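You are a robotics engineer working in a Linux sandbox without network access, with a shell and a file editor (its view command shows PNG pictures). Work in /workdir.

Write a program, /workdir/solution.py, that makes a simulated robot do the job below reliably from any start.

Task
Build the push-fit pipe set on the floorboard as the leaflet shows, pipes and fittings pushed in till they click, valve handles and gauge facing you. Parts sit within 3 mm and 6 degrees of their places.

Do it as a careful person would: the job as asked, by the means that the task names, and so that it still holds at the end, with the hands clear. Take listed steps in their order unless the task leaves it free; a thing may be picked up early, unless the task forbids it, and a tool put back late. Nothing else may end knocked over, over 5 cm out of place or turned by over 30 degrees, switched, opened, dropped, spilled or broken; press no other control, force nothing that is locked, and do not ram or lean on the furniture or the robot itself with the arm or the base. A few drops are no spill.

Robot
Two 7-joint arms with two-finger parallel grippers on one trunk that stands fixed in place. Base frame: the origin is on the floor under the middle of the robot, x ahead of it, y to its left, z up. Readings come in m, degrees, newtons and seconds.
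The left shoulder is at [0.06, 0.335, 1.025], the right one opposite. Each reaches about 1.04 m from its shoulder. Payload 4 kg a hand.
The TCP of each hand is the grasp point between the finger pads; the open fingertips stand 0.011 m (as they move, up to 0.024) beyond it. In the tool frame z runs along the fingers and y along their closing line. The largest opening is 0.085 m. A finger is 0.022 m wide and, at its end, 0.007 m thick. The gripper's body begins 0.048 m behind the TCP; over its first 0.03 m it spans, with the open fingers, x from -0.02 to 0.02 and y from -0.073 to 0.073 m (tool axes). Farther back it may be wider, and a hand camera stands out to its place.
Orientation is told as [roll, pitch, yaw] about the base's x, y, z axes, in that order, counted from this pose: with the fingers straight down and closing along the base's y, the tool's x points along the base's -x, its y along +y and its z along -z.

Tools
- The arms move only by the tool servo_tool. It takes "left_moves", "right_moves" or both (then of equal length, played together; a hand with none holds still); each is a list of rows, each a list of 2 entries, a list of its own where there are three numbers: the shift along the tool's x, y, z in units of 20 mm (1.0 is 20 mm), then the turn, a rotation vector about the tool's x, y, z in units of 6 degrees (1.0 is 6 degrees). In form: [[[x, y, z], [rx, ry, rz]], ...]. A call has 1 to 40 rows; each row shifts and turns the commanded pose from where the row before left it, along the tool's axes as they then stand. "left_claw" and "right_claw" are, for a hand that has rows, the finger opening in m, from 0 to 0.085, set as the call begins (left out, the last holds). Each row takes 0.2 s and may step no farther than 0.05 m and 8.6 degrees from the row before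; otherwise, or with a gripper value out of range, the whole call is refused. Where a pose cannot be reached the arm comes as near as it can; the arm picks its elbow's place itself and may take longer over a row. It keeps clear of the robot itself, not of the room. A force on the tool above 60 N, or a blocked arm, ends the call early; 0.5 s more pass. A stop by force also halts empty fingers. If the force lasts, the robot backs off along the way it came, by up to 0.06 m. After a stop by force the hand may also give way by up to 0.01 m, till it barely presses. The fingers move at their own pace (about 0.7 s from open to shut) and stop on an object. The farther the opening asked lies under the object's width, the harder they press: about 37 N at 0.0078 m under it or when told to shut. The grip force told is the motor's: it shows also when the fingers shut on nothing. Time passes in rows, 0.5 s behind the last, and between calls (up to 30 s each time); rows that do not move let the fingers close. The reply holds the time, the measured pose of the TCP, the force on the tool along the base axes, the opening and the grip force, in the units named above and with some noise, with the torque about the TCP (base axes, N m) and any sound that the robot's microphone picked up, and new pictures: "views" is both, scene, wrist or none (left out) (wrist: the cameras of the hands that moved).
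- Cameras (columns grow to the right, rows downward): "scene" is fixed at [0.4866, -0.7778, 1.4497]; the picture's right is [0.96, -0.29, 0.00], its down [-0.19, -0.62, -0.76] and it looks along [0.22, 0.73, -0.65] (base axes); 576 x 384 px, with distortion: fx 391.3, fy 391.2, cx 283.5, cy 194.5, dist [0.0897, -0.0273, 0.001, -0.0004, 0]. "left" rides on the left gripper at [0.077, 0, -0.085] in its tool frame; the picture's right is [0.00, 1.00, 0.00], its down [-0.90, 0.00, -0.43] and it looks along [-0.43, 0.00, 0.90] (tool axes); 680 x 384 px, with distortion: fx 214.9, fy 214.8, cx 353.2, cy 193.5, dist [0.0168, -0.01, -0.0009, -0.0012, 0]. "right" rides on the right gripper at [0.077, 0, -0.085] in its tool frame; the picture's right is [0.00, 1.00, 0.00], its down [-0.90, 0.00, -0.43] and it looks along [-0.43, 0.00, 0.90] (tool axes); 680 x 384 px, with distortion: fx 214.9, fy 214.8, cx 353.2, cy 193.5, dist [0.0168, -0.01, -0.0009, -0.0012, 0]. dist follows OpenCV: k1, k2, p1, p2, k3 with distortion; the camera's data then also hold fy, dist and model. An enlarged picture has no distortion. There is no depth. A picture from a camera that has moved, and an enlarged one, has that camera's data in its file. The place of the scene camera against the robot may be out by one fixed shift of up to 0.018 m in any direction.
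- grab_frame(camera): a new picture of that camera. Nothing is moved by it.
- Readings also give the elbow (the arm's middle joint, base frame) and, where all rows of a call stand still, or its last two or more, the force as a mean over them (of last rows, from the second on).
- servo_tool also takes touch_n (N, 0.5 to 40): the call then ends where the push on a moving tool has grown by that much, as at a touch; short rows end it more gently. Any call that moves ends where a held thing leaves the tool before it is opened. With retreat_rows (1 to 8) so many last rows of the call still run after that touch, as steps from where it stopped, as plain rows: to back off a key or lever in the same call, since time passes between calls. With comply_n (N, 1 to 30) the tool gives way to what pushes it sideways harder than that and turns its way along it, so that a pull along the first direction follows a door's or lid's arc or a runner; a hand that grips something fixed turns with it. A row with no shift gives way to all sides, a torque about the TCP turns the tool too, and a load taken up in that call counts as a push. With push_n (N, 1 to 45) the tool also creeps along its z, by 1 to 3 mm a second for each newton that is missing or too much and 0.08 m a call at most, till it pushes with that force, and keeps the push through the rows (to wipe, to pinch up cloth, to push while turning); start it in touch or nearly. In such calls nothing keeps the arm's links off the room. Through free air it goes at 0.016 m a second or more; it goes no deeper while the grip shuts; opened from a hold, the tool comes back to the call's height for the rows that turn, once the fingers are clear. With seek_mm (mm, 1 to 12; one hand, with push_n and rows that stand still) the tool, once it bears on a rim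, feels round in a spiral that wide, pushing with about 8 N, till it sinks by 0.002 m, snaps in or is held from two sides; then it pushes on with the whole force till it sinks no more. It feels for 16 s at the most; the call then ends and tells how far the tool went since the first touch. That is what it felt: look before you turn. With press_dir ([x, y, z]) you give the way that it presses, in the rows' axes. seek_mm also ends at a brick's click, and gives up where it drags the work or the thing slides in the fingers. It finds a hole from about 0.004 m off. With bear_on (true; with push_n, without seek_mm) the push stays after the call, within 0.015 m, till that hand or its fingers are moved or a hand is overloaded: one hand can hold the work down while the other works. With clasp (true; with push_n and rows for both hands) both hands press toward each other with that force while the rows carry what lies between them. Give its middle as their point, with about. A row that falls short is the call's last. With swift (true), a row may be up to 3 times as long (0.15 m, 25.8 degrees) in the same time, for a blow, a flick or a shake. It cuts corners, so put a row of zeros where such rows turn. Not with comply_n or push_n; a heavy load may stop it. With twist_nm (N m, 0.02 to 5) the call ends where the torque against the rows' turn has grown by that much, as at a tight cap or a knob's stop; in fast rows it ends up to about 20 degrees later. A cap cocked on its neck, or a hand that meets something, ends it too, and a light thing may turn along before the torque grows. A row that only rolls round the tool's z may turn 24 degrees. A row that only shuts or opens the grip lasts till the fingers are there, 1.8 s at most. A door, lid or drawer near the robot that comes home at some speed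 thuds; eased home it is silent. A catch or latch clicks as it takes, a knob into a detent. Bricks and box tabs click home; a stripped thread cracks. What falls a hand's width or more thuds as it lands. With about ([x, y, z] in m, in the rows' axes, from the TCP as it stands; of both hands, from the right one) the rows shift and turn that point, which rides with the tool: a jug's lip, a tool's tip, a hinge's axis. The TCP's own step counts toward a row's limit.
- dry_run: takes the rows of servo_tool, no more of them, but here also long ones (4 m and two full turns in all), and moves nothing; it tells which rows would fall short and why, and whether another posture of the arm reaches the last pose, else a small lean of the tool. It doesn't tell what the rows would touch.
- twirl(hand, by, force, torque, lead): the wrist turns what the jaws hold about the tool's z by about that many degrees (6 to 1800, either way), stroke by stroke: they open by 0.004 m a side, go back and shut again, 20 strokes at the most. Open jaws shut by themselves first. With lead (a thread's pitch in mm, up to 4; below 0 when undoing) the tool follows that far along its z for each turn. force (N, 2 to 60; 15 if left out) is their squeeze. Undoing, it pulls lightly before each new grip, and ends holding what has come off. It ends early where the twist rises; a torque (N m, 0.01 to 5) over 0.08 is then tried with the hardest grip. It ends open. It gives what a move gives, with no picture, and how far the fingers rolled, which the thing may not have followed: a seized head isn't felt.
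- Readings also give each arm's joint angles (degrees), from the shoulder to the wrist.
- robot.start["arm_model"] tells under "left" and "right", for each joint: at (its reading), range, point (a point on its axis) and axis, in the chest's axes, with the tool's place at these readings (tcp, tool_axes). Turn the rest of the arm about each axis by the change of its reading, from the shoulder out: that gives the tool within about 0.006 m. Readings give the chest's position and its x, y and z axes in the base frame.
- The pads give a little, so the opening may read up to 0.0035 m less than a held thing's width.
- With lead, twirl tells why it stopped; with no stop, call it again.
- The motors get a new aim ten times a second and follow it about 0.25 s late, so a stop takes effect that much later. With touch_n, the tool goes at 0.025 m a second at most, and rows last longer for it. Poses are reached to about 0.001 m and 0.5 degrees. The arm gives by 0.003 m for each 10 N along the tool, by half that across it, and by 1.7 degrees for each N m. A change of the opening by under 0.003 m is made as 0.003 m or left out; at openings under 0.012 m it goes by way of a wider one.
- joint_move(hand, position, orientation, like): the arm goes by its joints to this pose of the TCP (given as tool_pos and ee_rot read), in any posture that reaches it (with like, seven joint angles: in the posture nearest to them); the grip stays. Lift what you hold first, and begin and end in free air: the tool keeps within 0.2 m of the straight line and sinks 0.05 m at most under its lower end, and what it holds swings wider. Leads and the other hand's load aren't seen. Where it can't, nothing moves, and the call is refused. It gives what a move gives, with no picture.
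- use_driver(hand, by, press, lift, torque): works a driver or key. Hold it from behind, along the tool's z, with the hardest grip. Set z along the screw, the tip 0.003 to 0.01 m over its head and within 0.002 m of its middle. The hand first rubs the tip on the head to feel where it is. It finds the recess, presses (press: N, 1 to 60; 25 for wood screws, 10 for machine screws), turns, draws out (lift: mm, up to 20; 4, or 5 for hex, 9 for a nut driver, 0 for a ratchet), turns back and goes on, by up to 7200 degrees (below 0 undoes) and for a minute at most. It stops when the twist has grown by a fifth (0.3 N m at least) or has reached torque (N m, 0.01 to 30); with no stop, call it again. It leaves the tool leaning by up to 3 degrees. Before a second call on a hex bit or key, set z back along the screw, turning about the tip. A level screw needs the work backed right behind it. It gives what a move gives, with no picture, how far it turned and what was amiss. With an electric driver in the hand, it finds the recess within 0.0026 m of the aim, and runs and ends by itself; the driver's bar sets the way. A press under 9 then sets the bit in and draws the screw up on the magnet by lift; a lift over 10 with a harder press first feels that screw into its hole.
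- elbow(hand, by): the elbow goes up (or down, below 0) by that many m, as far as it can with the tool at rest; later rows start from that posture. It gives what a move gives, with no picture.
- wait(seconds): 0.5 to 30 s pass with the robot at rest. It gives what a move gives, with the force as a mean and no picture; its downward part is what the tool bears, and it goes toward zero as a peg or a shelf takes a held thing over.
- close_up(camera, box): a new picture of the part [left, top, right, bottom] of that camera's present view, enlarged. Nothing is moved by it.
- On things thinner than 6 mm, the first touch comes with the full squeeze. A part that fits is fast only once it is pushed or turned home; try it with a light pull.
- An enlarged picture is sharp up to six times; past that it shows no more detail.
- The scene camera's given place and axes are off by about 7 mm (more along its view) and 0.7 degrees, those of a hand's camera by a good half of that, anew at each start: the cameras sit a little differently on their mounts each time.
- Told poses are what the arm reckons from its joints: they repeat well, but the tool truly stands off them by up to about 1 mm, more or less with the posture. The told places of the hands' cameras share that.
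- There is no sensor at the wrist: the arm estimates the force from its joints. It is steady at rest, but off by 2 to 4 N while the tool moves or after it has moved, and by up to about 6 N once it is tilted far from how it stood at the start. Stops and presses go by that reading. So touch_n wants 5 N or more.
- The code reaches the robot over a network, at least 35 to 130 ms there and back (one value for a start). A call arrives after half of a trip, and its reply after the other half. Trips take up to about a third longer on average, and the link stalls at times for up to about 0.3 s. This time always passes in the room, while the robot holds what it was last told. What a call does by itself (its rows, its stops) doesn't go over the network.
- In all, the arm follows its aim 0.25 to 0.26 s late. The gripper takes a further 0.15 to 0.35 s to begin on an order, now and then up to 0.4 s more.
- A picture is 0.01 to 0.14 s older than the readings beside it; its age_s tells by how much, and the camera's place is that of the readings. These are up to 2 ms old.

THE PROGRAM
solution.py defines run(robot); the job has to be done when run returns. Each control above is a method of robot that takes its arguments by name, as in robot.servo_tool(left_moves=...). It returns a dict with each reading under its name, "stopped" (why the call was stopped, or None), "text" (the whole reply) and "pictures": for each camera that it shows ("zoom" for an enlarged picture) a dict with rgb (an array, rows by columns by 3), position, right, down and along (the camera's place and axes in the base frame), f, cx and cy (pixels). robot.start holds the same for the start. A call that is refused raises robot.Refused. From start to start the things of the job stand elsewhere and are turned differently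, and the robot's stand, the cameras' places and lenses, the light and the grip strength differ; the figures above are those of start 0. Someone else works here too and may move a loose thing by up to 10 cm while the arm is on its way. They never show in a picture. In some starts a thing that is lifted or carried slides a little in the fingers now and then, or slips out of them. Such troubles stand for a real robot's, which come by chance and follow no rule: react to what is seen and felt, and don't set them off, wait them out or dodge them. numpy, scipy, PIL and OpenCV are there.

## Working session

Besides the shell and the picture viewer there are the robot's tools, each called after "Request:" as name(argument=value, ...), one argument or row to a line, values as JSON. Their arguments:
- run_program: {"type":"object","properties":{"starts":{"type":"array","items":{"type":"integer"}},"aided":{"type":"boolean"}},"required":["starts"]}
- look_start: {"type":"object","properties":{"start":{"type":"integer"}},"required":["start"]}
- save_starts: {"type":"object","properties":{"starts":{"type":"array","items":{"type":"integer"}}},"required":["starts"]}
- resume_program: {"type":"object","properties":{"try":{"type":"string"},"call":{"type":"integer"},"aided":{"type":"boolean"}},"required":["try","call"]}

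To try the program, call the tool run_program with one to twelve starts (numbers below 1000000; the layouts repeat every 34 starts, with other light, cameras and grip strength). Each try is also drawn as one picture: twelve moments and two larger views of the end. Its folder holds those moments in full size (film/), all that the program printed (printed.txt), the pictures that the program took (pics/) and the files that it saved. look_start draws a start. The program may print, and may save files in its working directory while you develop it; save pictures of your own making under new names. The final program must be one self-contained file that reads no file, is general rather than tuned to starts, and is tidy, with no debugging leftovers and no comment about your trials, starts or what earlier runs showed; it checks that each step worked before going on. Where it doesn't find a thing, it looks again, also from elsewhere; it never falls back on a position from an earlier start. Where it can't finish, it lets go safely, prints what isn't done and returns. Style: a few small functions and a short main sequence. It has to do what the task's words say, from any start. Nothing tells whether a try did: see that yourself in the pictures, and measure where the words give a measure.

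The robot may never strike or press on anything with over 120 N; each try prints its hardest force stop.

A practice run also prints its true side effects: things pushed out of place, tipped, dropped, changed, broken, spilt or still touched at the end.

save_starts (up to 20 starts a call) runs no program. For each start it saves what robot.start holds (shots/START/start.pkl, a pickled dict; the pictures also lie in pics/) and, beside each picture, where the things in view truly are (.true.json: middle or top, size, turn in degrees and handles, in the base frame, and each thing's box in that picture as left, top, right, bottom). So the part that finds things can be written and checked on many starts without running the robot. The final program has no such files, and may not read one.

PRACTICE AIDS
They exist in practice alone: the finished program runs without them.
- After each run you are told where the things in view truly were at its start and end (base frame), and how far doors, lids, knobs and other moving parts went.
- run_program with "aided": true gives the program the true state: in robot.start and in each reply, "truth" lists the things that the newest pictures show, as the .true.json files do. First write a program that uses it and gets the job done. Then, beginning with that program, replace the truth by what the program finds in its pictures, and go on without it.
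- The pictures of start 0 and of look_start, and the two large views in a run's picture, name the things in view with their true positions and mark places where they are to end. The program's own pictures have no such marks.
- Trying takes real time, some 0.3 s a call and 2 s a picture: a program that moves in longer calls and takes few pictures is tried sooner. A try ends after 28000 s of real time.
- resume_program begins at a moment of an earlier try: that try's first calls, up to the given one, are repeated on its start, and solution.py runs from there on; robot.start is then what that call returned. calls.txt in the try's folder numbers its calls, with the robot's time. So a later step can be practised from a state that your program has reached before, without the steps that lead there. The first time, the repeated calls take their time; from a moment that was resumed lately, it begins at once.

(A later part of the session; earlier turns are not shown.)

```bash
cd /workdir && cat src/d_wfind.py src/e_arm.py src/f_bench.py
```

```text
# ---------------------------------------------------------------- finding parts

Thing = namedtuple('Thing', 'kind T score')


def middle_of(thing):
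    return apply(thing.T, thing.kind.middle)


def skin_of(thing):
    return apply(thing.T, thing.kind.model.skin)


def at_rest(kind):
    """How a fit may move a part whose tilt is known."""
    return 3, 3, 1.5, 0.02, 0.02, kind.play[2]


def overlap(a, b):
    return norm((middle_of(a) - middle_of(b))[:2]) < 0.4 * (a.kind.width + b.kind.width)


def sift(things, rivals):
    """The things that are likely and have no likelier rival, the surest first."""
    kept = []
    for thing in sorted(things, key=lambda thing: -thing.score):
        if thing.score > 0.4 and not any(rivals(thing, other) for other in kept):
            kept.append(thing)
    return kept


def facing(views, kind, T):
    """The pose, turned about its axis so that the part's colours are where they should be."""
    return max((T @ pose(yaw=yaw) for yaw in range(0, 360, 12)),
               key=lambda T: sum(view.tint(kind.model, T) for view in views))


def overturned(kind, T):
    return T @ pose(2 * kind.middle, roll=180)


def standing_guesses(view, kind, foot):
    """Poses at which a part of this kind may stand upright in the view."""
    if kind is LOOP:
        return [pose((*middle[:2], foot), yaw=along + side) for side in (-90, 90)
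                for middle, along in view.patches('copper', foot + 0.045, 0.03)]
    lid = kind.model.above(kind.height - 5.5 * MM)
    under = pose(view.ground(view.size / 2, foot + kind.height) - UP * kind.height)
    guesses = [T for score, T in slide(view, lid, under, 1, count=8) if score > 0.3]
    return [facing([view], kind, T) for T in guesses] if kind.faces else guesses


def blots(views, kind, known, grid):
    """Points of the grid, likeliest first, where the kind's colour shows on no known shape."""
    blur = np.sqrt(kind.width * kind.height) / norm(grid[1, 0, 0] - grid[0, 0, 0]) / 3
    total, count = 0, 0
    for view in views:
        pixels = view.project(grid)
        u, v = np.moveaxis(np.clip(np.round(pixels), 0, view.size - 1).astype(int), -1, 0)
        inside = ((pixels > 0) & (pixels < view.size)).all(-1)
        like = view.likeness(kind.colour, known)[v, u]
        blot = cv2.GaussianBlur(like, (0, 0), blur) - cv2.GaussianBlur(like, (0, 0), 3 * blur)
        total, count = total + blot * inside, count + inside
    strength, points = (total / np.maximum(count, 2)).ravel(), grid.reshape(-1, 3)
    while strength.max() > 0.04:
        best = strength.argmax()
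        yield points[best], strength[best]
        strength[norm(points[:, :2] - points[best, :2], axis=1) < 0.01 + kind.size / 2] = 0


def attitudes(kind):
    """Turns that cover the ways in which a part may come to rest, the upright ones first."""
    pitches = (0, 30, -30, 60, -60, 85, -85, 105, -105) if kind is LOOP else (12, 30, 50, 70, 90)
    return [pose(), pose(pitch=180)] + [pose(pitch=pitch, yaw=yaw)
                                        for pitch in pitches for yaw in range(0, 360, 12)]


def judged(views, kind, match):
    """The match as a thing, trusted less where it is mostly hidden or has the wrong colours."""
    tint = max(view.tint(kind.model, match.T) for view in views)
    shown = min(view.sees(apply(match.T, kind.model.skin)).mean() for view in views)
    return Thing(kind, match.T, match.score * min(1, tint / 0.7) * min(1, shown / 0.5))


def examine(views, kind, middle):
    """The likeliest pose, of any tilt, of a part that the views show near this point."""
    coarse = [view.shrunk(min(1, 60 / kind.size * norm(view.eye - middle) / view.f))
              for view in views]
    body = Model(kind.model.solids[:1]) if kind in VALVES else kind.model
    give = (10, 10, 10, 15, 15, 15 if kind.faces else 0.05)

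    def refined(T):
        ray = unit(apply(T, kind.middle) - views[0].eye)
        T = max((shifted(T, ray * depth * MM) for depth in range(-30, 31, 5)),
                key=lambda T: slide(coarse[1], body, T, 0)[0].score)
        T = fit(coarse, body, T, give, reaches=(4, 3, 2)).T
        T = facing(views, kind, T) if kind in VALVES else T
        return judged(views, kind, fit(views, kind.model, T, give))

    starts = [slide(coarse[0], body, shifted(R, middle - apply(R, kind.middle)), kind.size / 2)[0]
              for R in attitudes(kind)]
    starts[2:] = sorted(starts[2:], key=lambda start: -start.score)[:12]
    thing = best_of(refined(start.T) for start in starts)
    flips = [fit(views, kind.model, overturned(kind, thing.T) @ pose(UP * along * MM), give)
             for along in (-2, 0, 2)]
    return max([thing] + [judged(views, kind, flip) for flip in flips],
               key=lambda thing: thing.score + 0.03 * thing.T[2, 2])


# ---------------------------------------------------------------- an arm

STILL = [[0, 0, 0], [0, 0, 0]]
REACH = 0.69  # from the shoulder to the wrist

Thing = namedtuple('Thing', 'kind T score')


def rows_between(A, B, step):
    """The rows that take the tool straight from one pose to another."""
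    shift, turn = B[:3, 3] - A[:3, 3], A[:3, :3].T @ turn_between(A, B)
    n = int(max(1, np.ceil(norm(shift) / step), np.ceil(np.degrees(norm(turn)) / 7)))
    axes = [A[:3, :3] @ Rotation.from_rotvec(turn * i / n).as_matrix() for i in range(n)]
    return [[(R.T @ shift / n / 0.02).tolist(), (np.degrees(turn) / n / 6).tolist()] for R in axes]


class Arm:
    """One arm with its hand and camera; held is the thing in the hand, in the tool frame."""

    def __init__(self, robot, side):
        start = robot.start
        self.robot, self.side, self.outward = robot, side, 1 if side == 'left' else -1
        self.shoulder = (np.array(start['arm_model'][side]['point'][1]) @ start['chest axes']
                         + start['chest position'])
        self.lens, self.mount, self.wood = start['pictures'][side], NOMINAL_MOUNT, None
        self.held, self.clicked = None, False
        self.read(start)

    def read(self, reply):
        self.tool = pose(reply[f'{self.side}_tool_pos'], *reply[f'{self.side}_ee_rot']) @ FINGERS_DOWN
        self.opening = reply[f'{self.side}_grip_width']
        self.joints, self.stopped = reply[f'{self.side}_joint angles'], reply['stopped']
        self.clicked |= 'snap' in reply['text']

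    @property
    def part(self):
        """The pose of the held part in the base frame."""
        return self.tool @ self.held.T

    @property
    def wound_up(self):
        return min(self.joints[1], self.joints[5]) < 5 or max(np.abs(self.joints[::2])) > 90

    def unwind(self):
        """Takes the plain posture, with the elbow up, where the tool stands."""
        angles = Rotation.from_matrix((self.tool @ FINGERS_DOWN)[:3, :3]).as_euler('xyz', degrees=True)
        try:
            self.read(self.robot.joint_move(hand=self.side, position=self.tool[:3, 3].tolist(),
                                            orientation=angles.tolist(), like=[0, 20, 0, 95, 0, 40, 0]))
        except self.robot.Refused as refusal:
            print(f'the {self.side} arm keeps its posture: {refusal}')

    def stretch(self, tool):
        return norm(apply(tool, (0, 0, -0.31)) - self.shoulder)

    def servo(self, rows, claw=None, **how):
        if claw is not None:
            how[f'{self.side}_claw'] = float(np.clip(claw, 0, WIDEST))
        self.read(self.robot.servo_tool(**{f'{self.side}_moves': rows}, **how))
        if self.held and self.opening < self.held.kind.width - 6 * MM:
            lost, self.held = self.held, None
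            raise Trouble(f'the {lost.kind.name} slipped out of the fingers')

    def move(self, goal, step=0.035, **how):
        """Goes straight to the pose, through free air."""
        rows = rows_between(self.tool, goal, step) + [STILL] * 2
        for i in range(0, len(rows), 40):
            self.servo(rows[i:i + 40], **how)
            if self.stopped:
                raise Trouble(f'the {self.side} arm was stopped: {self.stopped}')
        if norm(self.tool[:3, 3] - goal[:3, 3]) > 0.01 or norm(turn_between(self.tool, goal)) > 0.1:
            raise Trouble(f'the {self.side} arm does not reach {np.round(goal[:3, 3], 2)}')

    def rise(self, by, step=0.02):
        self.move(shifted(self.tool, UP * by), step)

    def feel(self, goal, force=8):
        """Goes slowly towards the pose till it touches something: how far it stays short."""
        self.servo(rows_between(self.tool, goal, 0.005)[:40], touch_n=force)
        return norm(self.tool[:3, 3] - goal[:3, 3])

    def press(self, force, rows=10):
        """Presses straight down, giving way sideways."""
        self.servo([STILL] * rows, push_n=force, comply_n=min(3, force + 1),
                   press_dir=(-self.tool[2, :3]).tolist())

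    def set_fingers(self, opening):
        self.held = None
        self.servo([STILL], claw=opening)

    def picture(self, point, size):
        """An enlarged picture round the point that is so many m high."""
        q = apply(inv(self.tool @ self.mount), point)
        full, f = np.array(self.lens['rgb'].shape[1::-1]), self.lens['f']
        half = full / 2 * np.clip(f * size / q[2] / full[1], 1 / 6, 1)
        middle = np.clip(q[:2] / q[2] * f + (self.lens['cx'], self.lens['cy']), half, full - half)
        box = np.round(np.r_[middle - half, middle + half]).astype(int).tolist()
        return self.robot.close_up(camera=self.side, box=box)['pictures']['zoom']

    def look(self, point, size):
        return View(self.picture(point, size), self.tool @ self.mount, self.tool, self.opening, self.wood)

    def wake(self):
        """Brings the camera on top, over the bench, and finds how it sits on the hand."""
        goal = leaning((0.6, 0.3 * self.outward, max(self.tool[2, 3], 1.0)))
        joints = self.robot.start['arm_model'][self.side]
        wound = joints['at'][-1] * np.dot(joints['axis'][-1], joints['tool_axes'][2])
        roll = (heading(goal[:3, 0] @ self.tool[:3, :3]) + wound + 180) % 360 - 180 - wound
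        self.servo([[[0, 0, 0], [0, 0, roll / 6 / 16]]] * 16, claw=WIDEST)
        for back in (0, 0.03, -0.03):
            self.move(shifted(goal, (-back, 0, 0)))
            pictures = [self.picture(apply(self.tool, (0, y, -0.006)), size)
                        for y, size in ((0, 1), (-0.04, 0.046), (0.04, 0.046))]
            score, mount = camera_mount(pictures, self.opening)
            if score > 0.5:
                self.mount = mount
                return
        raise Trouble(f'the {self.side} camera does not show its own fingers')


# ---------------------------------------------------------------- the bench

OVERHEAD = 0.33  # the camera's height over the bench when it looks for parts
STANDING = (20, 20, 1.5, 1, 1)


def find_board(arms):
    """The pose of the board's top, from the whole pictures of both hands."""
    for shift in ((0, 0, 0), (0.03, 0, 0.06), (-0.05, 0, -0.03)):
        views = []
        for arm in arms:
            arm.move(shifted(arm.tool, shift))
            views.append(arm.look(apply(arm.tool @ arm.mount, UP), 9))
        x, y, height = views[0].eye
        starts = [slide(views[0], BOARD, pose((x + 0.1, y, height - depth), yaw=yaw), 1)[0]
                  for depth in np.geomspace(0.22, 0.48, 24) for yaw in range(-12, 13, 3)]
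        starts.sort(key=lambda start: -start.score)
        score, T = best_of(fit(views, BOARD, start.T, (20, 20, 20, 0.01, 0.01, 5)) for start in starts[:4])
        if score > 0.4:
            return T
    raise Trouble('the floorboard is not in sight')


def standing_guesses(view, kind, foot):
    """Poses at which a part of this kind may stand upright in the view."""
    if kind is LOOP:
        return [pose((*middle[:2], foot), yaw=way + side)
                for middle, way in view.patches('copper', foot + 0.045, 0.03) for side in (-90, 90)]
    lid = kind.model.above(kind.height - 5.5 * MM)
    under = pose(view.ground(view.size / 2, foot + kind.height) - UP * kind.height)
    guesses = [T for score, T in slide(view, lid, under, 1, count=8) if score > 0.3]
    if kind.faces:
        guesses = [best_of(Match(view.tint(kind.model, T @ pose(yaw=yaw)), T @ pose(yaw=yaw))
                           for yaw in range(0, 360, 12)).T for T in guesses]
    return guesses


def overlap(a, b):
    middles = [apply(thing.T, UP * thing.kind.height / 2) for thing in (a, b)]
    return norm((middles[0] - middles[1])[:2]) < 0.4 * (a.kind.width + b.kind.width)


def sift(things, rivals):
    """The things that are likely and have no likelier rival, the surest first."""
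    kept = []
    for thing in sorted(things, key=lambda thing: -thing.score):
        if thing.score > 0.4 and not any(rivals(thing, other) for other in kept):
            kept.append(thing)
    return kept


class Bench:
    """What is known of the board, of the parts built on it and of the loose parts."""

    def __init__(self, arms, steps):
        self.arms, self.steps, self.done = arms, steps, []
        self.board, self.loose, self.racks = find_board(arms), [], []
        views = self.tour()
        self.board = fit(views, BOARD, self.board, (5, 5, 5, 0.01, 0.01, 1)).T
        for view in views:
            self.notice(view)
        self.racks = [self.rack(kinds) for kinds in (PIPES, INSERTS, (LOOP,))]

    @property
    def top(self):
        return self.board[2, 3] - BOARD_HEIGHT

    @property
    def wanted(self):
        return [step.kind for step in self.steps[len(self.done):]]

    @property
    def build(self):
        """The board with the parts on it, as one model in the base frame."""
        parts = [solid for step in self.done for solid in step.kind.model.solids_at(self.board @ step.seat)]
        return Model(BOARD.solids_at(self.board) + parts)

    def rack(self, kinds):
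        """Points on a box that encloses the rack of these kinds."""
        things = [thing for thing in self.loose if thing.kind in kinds]
        points = [apply(thing.T, thing.kind.model.skin) / MM
                  for thing in things[:sum(kind in kinds for kind in self.wanted)]]
        if not points:
            return np.empty((0, 3))
        low, high = np.vstack(points).min(0) - 14, np.vstack(points).max(0) + 14
        low[2], high[2] = self.top / MM, (self.top + kinds[0].raised + kinds[0].sunk) / MM
        return Block(low, high).skin

    def obstacles(self):
        loose = [apply(thing.T, thing.kind.model.skin) for thing in self.loose]
        return np.vstack([self.build.skin, *self.racks, *loose])

    def travel(self, arm, goal, **how):
        """Takes the hand up, across over all that is in between, and down to the pose."""
        for other in self.arms:
            if other is not arm:
                self.park(other)
        self.busy = arm
        self.hop(arm, goal, **how)

    def hop(self, arm, goal, **how):
        load = hand_points(arm.opening)
        if arm.held:
            load = np.vstack([load, apply(arm.held.T, arm.held.kind.model.skin)])
        hangs = -min((load @ T[2, :3]).min() for T in (arm.tool, goal))
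        points, start = self.obstacles(), arm.tool[:3, 3]
        path = np.linspace(start, goal[:3, 3], 20)
        near = (norm(points[:, None, :2] - path[:, :2], axis=2) < 0.12).any(1)
        height = points[near, 2].max(initial=self.top) + hangs + 0.02
        if height > start[2]:
            arm.rise(height - start[2])
        if height > goal[2, 3]:
            arm.move(shifted(goal, UP * (height - goal[2, 3])), **how)
        arm.move(goal, **how)

    def park(self, arm):
        goal = leaning((0.6, 0.42 * arm.outward, self.top + 0.32))
        if norm(arm.tool[:3, 3] - goal[:3, 3]) > 0.02:
            self.hop(arm, goal)
            if arm.wound_up:
                arm.unwind()

    def overlook(self, arm, x, y):
        """A view of the bench from straight above this place, reaching forward from it."""
        if arm.wound_up:
            self.park(arm)
        tool = leaning((0, 0, 0))
        self.travel(arm, shifted(tool, (x, y, self.top + OVERHEAD) - apply(tool, arm.mount[:3, 3])),
                    claw=WIDEST)
        view = arm.look((x + 0.08, y, self.top), 0.3)
        arm.wood = view.wood
        return view

    def tour(self, offset=(0, 0)):
        """Views of the whole bench on both sides of the board."""
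        x, y = self.board[:2, 3] + offset
        return [self.overlook(arm, x + dx, y + dy * arm.outward) for arm in self.arms
                for dx, dy in ((-0.14, 0.42), (0.02, 0.42), (0.02, 0.2), (-0.14, 0.2))]

    def find(self, view, kind):
        """The loose parts of this kind that stand in the view."""
        model, build = kind.model.above(kind.sunk), self.build
        for guess in standing_guesses(view, kind, self.top + kind.raised):
            crown = apply(guess, ring(kind.width / 2, kind.height))
            if view.tint(model, guess) > 0.2 and build.shows(crown, view.eye).mean() > 0.7:
                score, T = locate(view, model, [guess], 0.012 if kind is LOOP else 0.004, (*STANDING, kind.spin))
                yield Thing(kind, T, score * min(1, view.tint(model, T) / 0.7))

    def notice(self, view):
        """Brings the list of loose parts up to date: those of them that the view shows."""
        def top(thing):
            return apply(thing.T, UP * thing.kind.height)

        def faded(thing):
            in_sight = view.sees(np.array([thing.T[:3, 3], top(thing)])).all()
            return thing._replace(score=thing.score * (0.85 if in_sight else 1))

        seen = sift([thing for kind in dict.fromkeys(self.wanted) for thing in self.find(view, kind)],
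                    lambda a, b: norm(view.project(top(a)) - view.project(top(b))) < 8)
        self.loose = sift(seen + [faded(thing) for thing in self.loose], overlap)
        return [thing for thing in self.loose
                if any(other.kind is thing.kind and overlap(thing, other) for other in seen)]

    def check(self, point):
        """Looks over the bench round this point: the parts that are seen there."""
        arm = min(self.arms, key=lambda arm: norm(arm.shoulder - point))
        return self.notice(self.overlook(arm, min(point[0] - 0.06, self.board[0, 3] + 0.06), point[1]))

    def seek(self, kind, near):
        """A loose part of this kind that has just been seen, by choice one near this point."""
        def best(things):
            return max((thing for thing in things if thing.kind is kind), default=None,
                       key=lambda thing: min(thing.score, 0.7) - 0.3 * norm(thing.T[:3, 3] - near))

        for offset in ((0, 0), (0.04, 0.07), (-0.04, -0.07), None):
            for _ in range(3):
                known = best(self.loose)
                thing = known and best(self.check(known.T[:3, 3]))
                if thing:
                    return thing
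            for view in self.tour(offset) if offset else ():
                self.notice(view)
        raise Trouble(f'no {kind.name} is to be seen')

    def forget(self, thing):
        self.loose = [other for other in self.loose if other is not thing]
```

```bash
cd /workdir && cat src/g_work.py dev/hook.py dev/lib.py
```

```text
# ---------------------------------------------------------------- taking a part

LEEWAY = 0.016  # how much wider than a part the fingers open
LEANS = (25, 35, 45, 15, 55, 5)
SPINS = sorted(range(-90, 91, 15), key=abs)

Plan = namedtuple('Plan', 'cost arm T grasp')


def grasp_of(kind, lean, grip, yaw):
    """The tool's pose in the part's frame."""
    tool = leaning((0, 0, 0), lean)
    lowest = apply(tool, (-0.011, 0, fingertip(kind.width)))
    return pose(yaw=yaw) @ shifted(tool, ((lean - 40) / 5 * MM, 0, grip) - lowest)


def awkwardness(arm, tool, kind, points, margin):
    """Grows where the open hand, coming down to this pose, is cramped, stretched or twisted."""
    opening = kind.width + LEEWAY
    points = points[points[:, 2] > apply(tool, hand_points(opening))[:, 2].min()]
    room = min(clearance(shifted(tool, UP * up), opening, points) for up in (0, 0.01, 0.02, 0.04))
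    return (max(0, margin - room) / MM + max(0, arm.stretch(shifted(tool, UP * 0.1)) - REACH) / (4 * MM)
            + abs(heading(np.cross(tool[:3, 1], -UP))) / 30)


def seats(bench, arm, step, grasp):
    """The poses that the part may have in its seat, the easiest for this grasp first."""
    points = bench.build.skin
    options = [bench.board @ step.seat @ pose(yaw=spin) for spin in SPINS[:1 if step.kind.faces else 7]]
    costs = [awkwardness(arm, shifted(T, UP * step.kind.drop) @ grasp, step.kind, points, 0.004) for T in options]
    return [(costs[i], options[i]) for i in np.argsort(costs)]


def plan(bench, step, thing):
    """The arm and the grasp with which the thing is best taken and fitted."""
    kind, points, plans = thing.kind, bench.obstacles(), []
    points = points[norm((points - thing.T[:3, 3])[:, :2], axis=1) < 0.2]
    for arm, lean, grip, yaw in product(bench.arms, LEANS, kind.grips, (0, -30, 30) if kind in VALVES else (0,)):
        grasp = grasp_of(kind, lean, grip, yaw)
        cost = 0.4 * LEANS.index(lean) + 1.5 * (grip > kind.grips[0]) + 5 * abs(arm.shoulder[1] - thing.T[1, 3])
        if plans and cost > min(plans)[0]:
            continue
        cost += seats(bench, arm, step, grasp)[0][0]
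        for T in [thing.T @ pose(yaw=spin) for spin in SPINS[:1 if kind.faces else None]]:
            plans.append((cost + awkwardness(arm, T @ grasp, kind, points, 0.007), len(plans), arm, T, grasp))
    cost, _, *choice = min(plans)
    return Plan(cost, *choice)


def headroom(kind, T, tool):
    """How far the hand must rise from this grasp for its fingertips to be well over the part."""
    return (apply(T, kind.model.skin)[:, 2].max() + 0.015
            - apply(tool, hand_points(kind.width))[:, 2].min())


def fetch(bench, step):
    """Finds the step's part and picks it up: the arm that holds it."""
    kind = step.kind
    thing = bench.seek(kind, apply(bench.board, step.seat[:3, 3]))
    _, arm, T, grasp = plan(bench, step, thing)
    over = UP * headroom(kind, T, T @ grasp)
    bench.travel(arm, shifted(T @ grasp, over), claw=kind.width + LEEWAY)
    bench.forget(thing)
    view = arm.look(apply(T, kind.model.pivot), 0.12 if kind is LOOP else 0.075)
    score, T = locate(view, kind.model.above(kind.sunk), [T], 0.005, (*STANDING, kind.spin))
    if score < 0.5:
        raise Trouble(f'the {kind.name} is not where it was')
    arm.move(shifted(T @ grasp, over))
    if arm.feel(T @ grasp) > 0.004:
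        raise Trouble(f'the hand met something on its way to the {kind.name}')
    arm.set_fingers(0)
    if abs(arm.opening - kind.width) > 0.004:
        arm.set_fingers(kind.width + LEEWAY)
        raise Trouble(f'the fingers missed the {kind.name}')
    in_hand = inv(arm.tool) @ T
    arm.held = Thing(kind, shifted(in_hand, apply(in_hand, kind.model.pivot) * (0, -1, 0)), score)
    arm.rise(kind.sunk + 0.01, step=0.007)
    return arm


# ---------------------------------------------------------------- fitting a part

def inspect(arm):
    """Measures how the part sits in the fingers; it may have slid."""
    kind, T = arm.held.kind, arm.part
    pivot = apply(T, kind.model.pivot)
    view = arm.look(pivot, 0.1 if kind is LOOP else 0.025 + kind.width)
    guesses = [shifted(turned(T, arm.tool[:3, 1] * np.radians(tip), pivot), -UP * down * MM)
               for tip in (0, -7, 7, -14, 14) for down in (0, 4, 8, 12)]
    score, T = locate(view, kind.model, guesses, 0.005, (3, 0.3, 2, 0.5, 2, kind.spin))
    if score < 0.35:
        raise Trouble(f'the {kind.name} is not seen clearly in the fingers')
    arm.held = Thing(kind, inv(arm.tool) @ T, score)


def aim(bench, arm, step, seat):
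    """The seat's pose, set right by a look at the mouth that the part is to enter."""
    mouth = apply(bench.board, (0, step.seat[1, 3], step.mouth))
    view = arm.look(mouth, 0.1 if step.kind is LOOP or step.host is BOARD else 0.06)
    score, T = locate(view, step.host, [bench.board], 0.004, (3, 3, 0.3, 0.01, 0.01, 0.05))
    if score < 0.4:
        raise Trouble(f'the place for the {step.kind.name} is not seen clearly')
    return T @ inv(bench.board) @ seat


def push_home(arm):
    """Presses the part down, harder each time, till it has clicked."""
    for force in (26, 32, 40):
        if not arm.clicked:
            arm.press(force)
    arm.press(1, rows=5)
    if not arm.clicked:
        raise Trouble(f'the {arm.held.kind.name} did not click')


def place(bench, arm, step, attempt):
    """Brings the held part into its seat and lets go of it."""
    kind, depth = step.kind, step.mouth - step.seat[2, 3]

    def tool(height, back=0):
        return seat @ pose((-back, 0, height)) @ inv(arm.held.T)

    options = seats(bench, arm, step, inv(arm.held.T))[:3]
    seat = options[attempt % len(options)][1]
    bench.travel(arm, tool(depth + 0.02, back=0.045))
    inspect(arm)
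    seat = aim(bench, arm, step, seat)
    arm.move(tool(depth + 0.015))
    arm.move(tool(depth + 0.004), step=0.006)
    arm.clicked = False
    short = arm.feel(tool(kind.drop - (0.003 if kind.clicks else 0)))
    if short > depth - kind.drop - 0.006:
        raise Trouble(f'the {kind.name} did not go in')
    if kind.clicks:
        push_home(arm)
    elif short > 0.003:
        arm.press(8)
        arm.press(1, rows=5)
    arm.set_fingers(kind.width + LEEWAY - 0.003)
    arm.rise(headroom(kind, seat, arm.tool))
    verify(arm, kind, seat, step.mouth if kind in PIPES else -1)


def verify(arm, kind, seat, low):
    view = arm.look(apply(seat, kind.model.pivot), 0.12 if kind is LOOP else 0.075)
    hidden = {**dict.fromkeys(PIPES, 0.034), **dict.fromkeys(INSERTS, 0.026), LOOP: 0.022}.get(kind, 0)
    score, T = locate(view, kind.model.above(hidden), [seat], 0.004, (3, 3, 3, 1, 1, kind.spin))


def recover(bench):
    """After trouble, an empty hand looks at where it was, and a full one straightens up."""
    arm = bench.busy
    if not arm.held:
        bench.check(arm.tool[:3, 3])
    elif arm.wound_up:
        bench.park(arm)


def build(bench, step):
    """Does one step of the leaflet, and tries again where something goes wrong."""
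    for attempt in range(6):
        arm = next((arm for arm in bench.arms if arm.held), None)
        try:
            if attempt:
                recover(bench)
            place(bench, arm or fetch(bench, step), step, attempt if arm else 0)
            bench.done.append(step)
            return
        except Trouble as trouble:
            print(trouble)
    raise Trouble(f'the {step.kind.name} could not be fitted')


def run(robot):
    arms, steps = [Arm(robot, side) for side in ('left', 'right')], leaflet()
    for arm in arms:
        arm.wake()
    bench = Bench(arms, steps)
    try:
        for step in steps:
            build(bench, step)
    except Trouble as trouble:
        print(trouble)
    for arm in arms:
        bench.park(arm)


# ================================================================ development hook
import pickle as _pk, time as _tm, sys as _sys, builtins as _bi
np.set_printoptions(precision=3, suppress=True, linewidth=170)
class _Rec:
    def __init__(s, robot):
        s._r, s.start, s.Refused, s.n, s.last = robot, robot.start, robot.Refused, 0, robot.start
        s.f = open('rec.pk', 'wb'); s.put('start', {}, robot.start)
    def put(s, name, k, r):
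        r = dict(r)
        r['pictures'] = {c: {**p, 'rgb': cv2.imencode('.png', p['rgb'])[1]} for c, p in r.get('pictures', {}).items()}
        _pk.dump((name, k, r), s.f); s.f.flush()
    def __getattr__(s, name):
        def call(**k):
            r = getattr(s._r, name)(**k); s.n += 1; s.put(name, k, r); s.last = r
            return r
        return call
_LOG = None
def _log(*a):
    _bi.print('%4d' % ROBOT.n, *a, file=_LOG, flush=True)
def print(*a):
    _bi.print('[%d]' % ROBOT.n, *a); _log('***', *a)
def _d(A, B, pivot=(0, 0, 0)):
    D = inv(A) @ B
    return 'd%s r%s' % (np.round((apply(D, pivot) - pivot) * 1000, 1), np.round(np.degrees(Rotation.from_matrix(D[:3, :3]).as_rotvec()), 1))
_FITS = []
def _wrap():
    g = globals(); loc = g['locate']
    def locate(view, model, guesses, *a, **k):
        m = loc(view, model, guesses, *a, **k); who = _sys._getframe(1).f_code.co_name
        if who not in ('find', 'camera_mount', 'match'):
            _log('   %-8s %.2f' % (who, m.score), _d(guesses[0], m.T))
            if _FITS is not None and 'KEEP' in g: _FITS.append((ROBOT.n, who, ROBOT.last, view, model, guesses[0], m))
        return m
    g['locate'] = locate
    def wrap(owner, name, text):
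        f = owner[name] if isinstance(owner, dict) else getattr(owner, name)
        def w(*a, **k):
            r = f(*a, **k); _log(text(r, *a, **k)); return r
        owner.__setitem__(name, w) if isinstance(owner, dict) else setattr(owner, name, w)
    F = lambda arm: 'F%s' % np.array(ROBOT.last[arm.side + '_ft_force'])
    Z = lambda arm: 'foot%s' % np.round(arm.part[:3, 3] * 1000, 1) if arm.held else ''
    wrap(Arm, 'feel', lambda r, arm, goal, **k: '   feel short %.1f %s %s %s' % (r * 1000, 'touch' if arm.stopped else '', F(arm), Z(arm)))
    wrap(Arm, 'press', lambda r, arm, force, **k: '   press %d clicks %d %s %s %s' % (force, arm.clicked, F(arm), Z(arm), arm.stopped or ''))
    wrap(Arm, 'set_fingers', lambda r, arm, o: '   fingers %.1f' % (arm.opening * 1000))
    wrap(Arm, 'unwind', lambda r, arm: '   unwind %s' % np.round(arm.joints))
    wrap(g, 'camera_mount', lambda r, *a: 'mount %.2f %s' % (r.score, _d(NOMINAL_MOUNT, r.T)))
    wrap(g, 'plan', lambda r, bench, step, thing: '%s at %s score %.2f tilt %.0f: %s cost %.1f lean %.0f yaw %.0f' % (
        thing.kind.name, np.round(thing.T[:3, 3] * 1000), thing.score, tilt(thing.T), r.arm.side, r.cost, 180 - tilt(r.grasp), heading(np.cross((r.T @ r.grasp)[:3, 1], -UP))))
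_wrap()
_run = run
def run(robot):
    global ROBOT, _LOG
    _LOG = open('log.txt', 'w')
    ROBOT = _Rec(robot); t0 = _tm.process_time()
    try: _run(ROBOT)
    finally: print('cpu %.0f s' % (_tm.process_time() - t0))
import glob,pickle,sys,time,json
for f in sorted(glob.glob(__import__('os').environ.get('SRC','/workdir/src')+'/*.py')): exec(compile(open(f).read(),f,'exec'))
np.set_printoptions(precision=3,suppress=True,linewidth=170)
def ld(f): return pickle.load(open(f,'rb'))
def TT(p,R): T=np.eye(4); T[:3,:3]=R; T[:3,3]=p; return T
def draw(pic,view,model,T,col=(0,255,0),im=None):
    im=pic['rgb'][:384,:680,::-1].copy() if im is None else im
    px,n=view.trace(view.outline(model,T),T)
    for u in px: cv2.circle(im,tuple(np.round(u*8).astype(int)),8,col,-1,cv2.LINE_AA,3)
    return im
def sheet(ims,n,out='/workdir/pics/m.png',scale=1):
    H=max(i.shape[0] for i in ims);W=max(i.shape[1] for i in ims)
    ims=[np.pad(i,((0,H-i.shape[0]),(0,W-i.shape[1]),(0,0))) for i in ims]
    while len(ims)%n: ims.append(np.zeros_like(ims[0]))
    m=np.vstack([np.hstack(ims[i:i+n]) for i in range(0,len(ims),n)])
    cv2.imwrite(out,cv2.resize(m,None,fx=scale,fy=scale,interpolation=cv2.INTER_AREA) if scale!=1 else m)
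def label(im,t): cv2.putText(im,t,(3,14),0,0.5,(0,0,0),3); cv2.putText(im,t,(3,14),0,0.5,(0,255,255),1); return im
def show(T): return 'at %s rpy %s'%(np.round(T[:3,3]*1000,2),np.round(Rotation.from_matrix(T[:3,:3]).as_euler('xyz',degrees=True),2))
def records(d):
    out=[]
    with open(f'/workdir/runs/{d}/rec.pk','rb') as f:
        while True:
            try: out.append(pickle.load(f))
            except (EOFError,pickle.UnpicklingError): return out
def decoded(r):
    r=dict(r); r['pictures']={c:{**p,'rgb':cv2.imdecode(p['rgb'],1)} for c,p in r['pictures'].items()}; return r
def tru(r,name):
    return [(t['centre'],t['yaw'],t.get('tilt'),t['foot_top_z']) for t in (r.get('truth') or []) if name in t['name']]
```

```bash
cd /workdir && cat dev/replay.py dev/drop1.py dev/t10.py dev/mk_fits.py dev/t6.py; ls runs | tail -30; ls pics | head -30; ls shots | head -40
```

```text
"""replay(d): runs the present program on the replies recorded in runs/d"""
exec(open('/workdir/dev/lib.py').read())
exec(compile(open('/workdir/dev/hook.py').read(),'hook','exec'))
class End(BaseException): pass
class Fake:
    Refused=ValueError
    def __init__(s,d,until=1e9): s.recs=records(d); s.start=s.last=decoded(s.recs[0][2]); s.n=0; s.until=until
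    def __getattr__(s,name):
        def call(**k):
            if s.n+1>=min(len(s.recs),s.until+1) or s.recs[s.n+1][0]!=name: raise End(f'{s.n+1} {name}')
            s.n+=1; s.last=decoded(s.recs[s.n][2]); return s.last
        return call
def replay(d,until=1e9,log=sys.stdout,main=None):
    global ROBOT,_LOG,KEEP
    ROBOT=Fake(d,until); _LOG=log; KEEP=1; _FITS.clear()
    try: return (main or _run)(ROBOT)
    except End as e: _bi.print('replay ends at',e)
def overlay(f):
    n,who,rep,view,model,T0,m=f; pic=rep['pictures']['zoom']
    return label(draw(pic,view,model,m.T),'%d %s %.2f %s'%(n,who,m.score,_d(T0,m.T)))
def truth_of(start):
    return json.load(open(f'/workdir/shots/{start%34}/pics/000_scene.true.json'))['things']
KINDS={'thin red pipe':PIPES[0],'wide red pipe':PIPES[1],'wide blue pipe':PIPES[2],'thin blue pipe':PIPES[3],'thin pipe collar':COLLARS[0],'wide pipe collar':COLLARS[1],
 'thin pipe insert':INSERTS[0],'wide pipe insert':INSERTS[1],'push-fit stop end':STOP_END,'red service valve':VALVES[0],'blue service valve':VALVES[1],'copper test loop':LOOP}
def true_things(start):
    out=[]
    for t in truth_of(start):
        k=KINDS[t['name']]
        if k is LOOP: continue
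        T=pose([*t['centre'][:2],0.74+k.raised],yaw=t['yaw']+90 if k.faces else 0)
        out.append(Thing(k,T@pose((0.007,0,0)) if k.faces else T,0.9))
    return out+[Thing(LOOP,pose((0.825,-0.33,0.746)),0.9)]
def true_bench(start):
    class R: start=ld(f'/workdir/shots/0/start.pkl')
    b=Bench.__new__(Bench); b.arms=[Arm(R,s) for s in ('left','right')]; b.steps=leaflet(); b.done=[]; b.board=pose((0.705,-0.03,0.798)); b.loose=true_things(start)
    b.racks=[b.rack(kinds) for kinds in (PIPES, INSERTS, (LOOP,))]; return b
def looks(d):
    """(n, side, picture, tool, opening, truth, box) of each close-up"""
    last=None
    for n,(name,k,r) in enumerate(records(d)):
        if name=='close_up':
            s=k['camera']
            if s!='scene': yield n,s,decoded(r)['pictures']['zoom'],pose(last[s+'_tool_pos'],*last[s+'_ee_rot'])@FINGERS_DOWN,last[s+'_grip_width'],r.get('truth'),k['box']
        elif 'left_tool_pos' in r: last=r
def print(*a,**k):
    if globals().get('_LOG') is not None and 'ROBOT' in globals() and sys._getframe(1).f_code.co_filename.startswith('/workdir/src'): _log('***',*a)
    else: _bi.print(*a,**k)


def _run(robot):
    import random
    rnd = random.Random(int(abs(robot.start['left_tool_pos'][0] * 1e4 + robot.start['right_tool_pos'][1] * 1e5)))
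    arms, steps = [Arm(robot, side) for side in ('left', 'right')], leaflet()
    for arm in arms:
        arm.wake()
    bench = Bench(arms, steps)
    k = rnd.choice([0, 2, 4, 4, 8, 12])
    print('first drop at', k)
    for i, step in enumerate(steps):
        if i < k:
            build(bench, step); continue
        try:
            arm = fetch(bench, step)
        except Trouble as t:
            print(t); continue
        depth = step.mouth - step.seat[2, 3]
        goal = seats(bench, arm, step, inv(arm.held.T))[0][1] @ pose((-0.045, 0, depth + 0.02)) @ inv(arm.held.T)
        f = rnd.choice([rnd.uniform(0, 1), rnd.uniform(0, 2.2)])
        hi = max(goal[2, 3] + 0.04, arm.tool[2, 3] + 0.12)
        up = shifted(arm.tool, UP * (hi - arm.tool[2, 3]) * min(f, 1))
        over = shifted(goal, UP * (hi - goal[2, 3]))
        try:
            arm.move(up)
            rows = rows_between(arm.tool, over, 0.035)
            if f > 1:
                n = max(1, int(len(rows) * min(1, f - 1))); arm.servo(rows[:n])
        except Trouble as t:
            print(t)
        arm.held = None
        arm.servo([STILL] * 3, claw=WIDEST)
        at = arm.tool[:3, 3].copy()
        _log('DROP', i, step.kind.name, 'f %.2f' % f, np.round(at, 3))
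        bench.park(arm)
        robot.grab_frame(camera='scene')
        r = robot.close_up(camera='scene', box=[140, 100, 500, 340])
        names = {'thin red pipe': 'thin red pipe', 'wide red pipe': 'wide red pipe', 'wide blue pipe': 'wide blue pipe', 'thin blue pipe': 'thin blue pipe', 'thin collar': 'thin pipe collar', 'wide collar': 'wide pipe collar',
                 'thin insert': 'thin pipe insert', 'wide insert': 'wide pipe insert', 'stop end': 'push-fit stop end', 'red valve': 'red service valve', 'blue valve': 'blue service valve', 'gauge loop': 'copper test loop'}
        c = [t for t in robot.grab_frame(camera='scene')['truth'] if t['name'] == names[step.kind.name]]
        if c:
            t = min(c, key=lambda t: norm(np.array(t['centre'][:2]) - at[:2])); at = np.array(t['centre'])
            _log('LANDS', t['centre'], t['yaw'], t['tilt'], t['foot_top_z'])
        else:
            _log('LANDS unknown'); at[2] = bench.top
        if at[2] < 0.7: continue
        try:
            bench.overlook(arm, min(at[0] - 0.06, 0.765), at[1])
            arm.look(at, 0.14)
            for dy in (-0.08, 0.08):
                tool = leaning((0, 0, 0), 40)
                arm.move(shifted(tool, (min(at[0] - 0.08, 0.75), at[1] + dy, bench.top + 0.3) - apply(tool, arm.mount[:3, 3])))
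                arm.look(at, 0.14)
        except Trouble as t:
            print(t)
        bench.loose = [t for t in bench.loose if norm(t.T[:2, 3] - at[:2]) > 0.005]
    for arm in arms:
        bench.park(arm)
exec(open('/workdir/dev/replay.py').read())
from multiprocessing import Pool
D=ld('/workdir/dev/drops.pk'); K={k.name:k for k in (*PIPES,*COLLARS,*INSERTS,STOP_END,*VALVES,LOOP)}
RACKS=np.array([((626,180,700),(714,285,754)),((757,207,700),(853,333,766)),((805,-393,700),(845,-267,758))])*MM
def mk(l,board): return View(l[0],l[1],[(l[2],hand_boxes(l[3])),(board,np.array([((-38,-163,-58),(38,163,-2))])*MM),(pose(),RACKS)],l[4])
def one(d):
    cv2.setNumThreads(1)
    k=K[d['name']]; vs=[mk(l,d['board']) for l in d['looks']]; t=d['truth']; t0=time.process_time()
    about=np.r_[t[0][:2]+np.random.RandomState(d['n']).uniform(-.01,.01,2),0.74]
    v=[vs[1],vs[2]]
    grid=about+np.stack(np.meshgrid(*[np.arange(-0.045,0.046,0.003)]*2,np.arange(0.006,0.1,0.006),indexing='ij'),-1)
    bl=list(blots(v,k,[],grid))
    if not bl: return '%d %d %s no blot'%(d['s'],d['n'],k.name),np.zeros((260,260,3),np.uint8),pose()
    mid,st=min(bl[:3],key=lambda b:norm(b[0][:2]-t[0][:2]))
    b=examine(v,k,mid); c=apply(b.T,k.middle+([-0.007,0,0] if k in VALVES else 0))
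    bad=b.score<0.6 or abs(tilt(b.T)-t[2])>4 or norm(c-t[0])>0.003
    txt='%s %d %d %-14s score %.2f tilt %3.0f true %3.0f err %s blot %s %.2f  %.1fs'%('BAD' if bad else 'ok',d['s'],d['n'],k.name,b.score,tilt(b.T),t[2],np.round((c-t[0])*1000),np.round((mid-t[0])*1000),st,time.process_time()-t0)
    im=label(draw(d['looks'][1][0],vs[1],k.model,b.T)[62:322,210:470].copy(),'%d %d %.2f'%(d['s'],d['n'],b.score))
    return txt,im,b.T
sel=[d for d in D if d['truth'] and (len(sys.argv)<2 or any(a in d['name'] for a in sys.argv[1].split(',')))]
if __name__=='__main__':
    with Pool(2) as p: R=p.map(one,sel)
    for r in R: print(r[0])
    sheet([r[1] for r in R],7); pickle.dump([(d,r[2]) for d,r in zip(sel,R)],open('/workdir/dev/dropfits.pk','wb'))
exec(open('/workdir/dev/replay.py').read())
import io
from multiprocessing import Pool
def one(d):
    cv2.setNumThreads(1)
    replay(d,452,log=io.StringIO()); out=[]
    allk=(*PIPES,*COLLARS,*INSERTS,STOP_END,*VALVES,LOOP)
    for n,who,rep,view,model,T0,m in _FITS:
        if who in('inspect','fetch','verify'):
            k=next(k for k in allk if k.model.solids is model.solids)
            ts=[t for t in rep.get('truth',[]) if KINDS.get(t['name']) is k]
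            t=min(ts,key=lambda t:norm(np.array(t['centre'])-apply(m.T,k.height/2*UP)),default=None)
            pic=rep['pictures']['zoom']; pic={**pic,'rgb':cv2.imencode('.png',pic['rgb'])[1]}
            out.append(dict(d=d,n=n,who=who,name=k.name,look=(pic,view.camera,view.tool,view.opening,view.wood),T0=T0,T=m.T,score=m.score,truth=t))
    return out
if __name__=='__main__':
    with Pool(2) as p: R=p.map(one,sys.argv[2:],1)
    pickle.dump(sum(R,[]),open(sys.argv[1],'wb')); print(sum(map(len,R)))
exec(open('/workdir/dev/replay.py').read())
class ROBOT: n=0
_LOG=open('/dev/null','w')
for st in range(20):
    b=true_bench(st); out=[]
    for i,s in enumerate(b.steps):
        near=apply(b.board,s.seat[:3,3]); c=[t for t in b.loose if t.kind is s.kind]
        if not c: b.done.append(s); continue
        t=min(c,key=lambda t:norm(t.T[:3,3]-near))
        p=plan(b,s,t); c,T=seats(b,p.arm,s,p.grasp)[0]
        tool=p.T@p.grasp; far=apply(tool,hand_corners(s.kind.width+0.016)); far=(far[:,0]-(far[:,2]-0.74)*0.3).max() if abs(t.T[1,3]+0.05)<0.3 else 0
        if st==0 or p.cost>3 or far>0.85: out.append('%s %s %.1f(%.1f) l%.0f y%.0f/%.0f x%.3f'%(s.kind.name,p.arm.side[0],p.cost,c,180-tilt(p.grasp),heading(np.cross(tool[:3,1],-UP)),heading(np.cross((T@p.grasp)[:3,1],-UP)),far))
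        b.forget(t); b.done.append(s)
    _bi.print(st,' | '.join(out))
016_start7
017_start0
017_start1
017_start12
017_start15
017_start3
017_start4
017_start6
017_start8
018_start4
019_start4
020_start0
020_start4
020_start7
021_start0
021_start1
021_start10
021_start16
021_start2
021_start3
021_start5
021_start6
021_start8
021_start9
022_start34
022_start35
022_start36
022_start37
022_start38
022_start39
a.png
m.png
0
1
10
11
12
13
14
15
16
17
18
19
2
3
4
5
6
7
8
9
```

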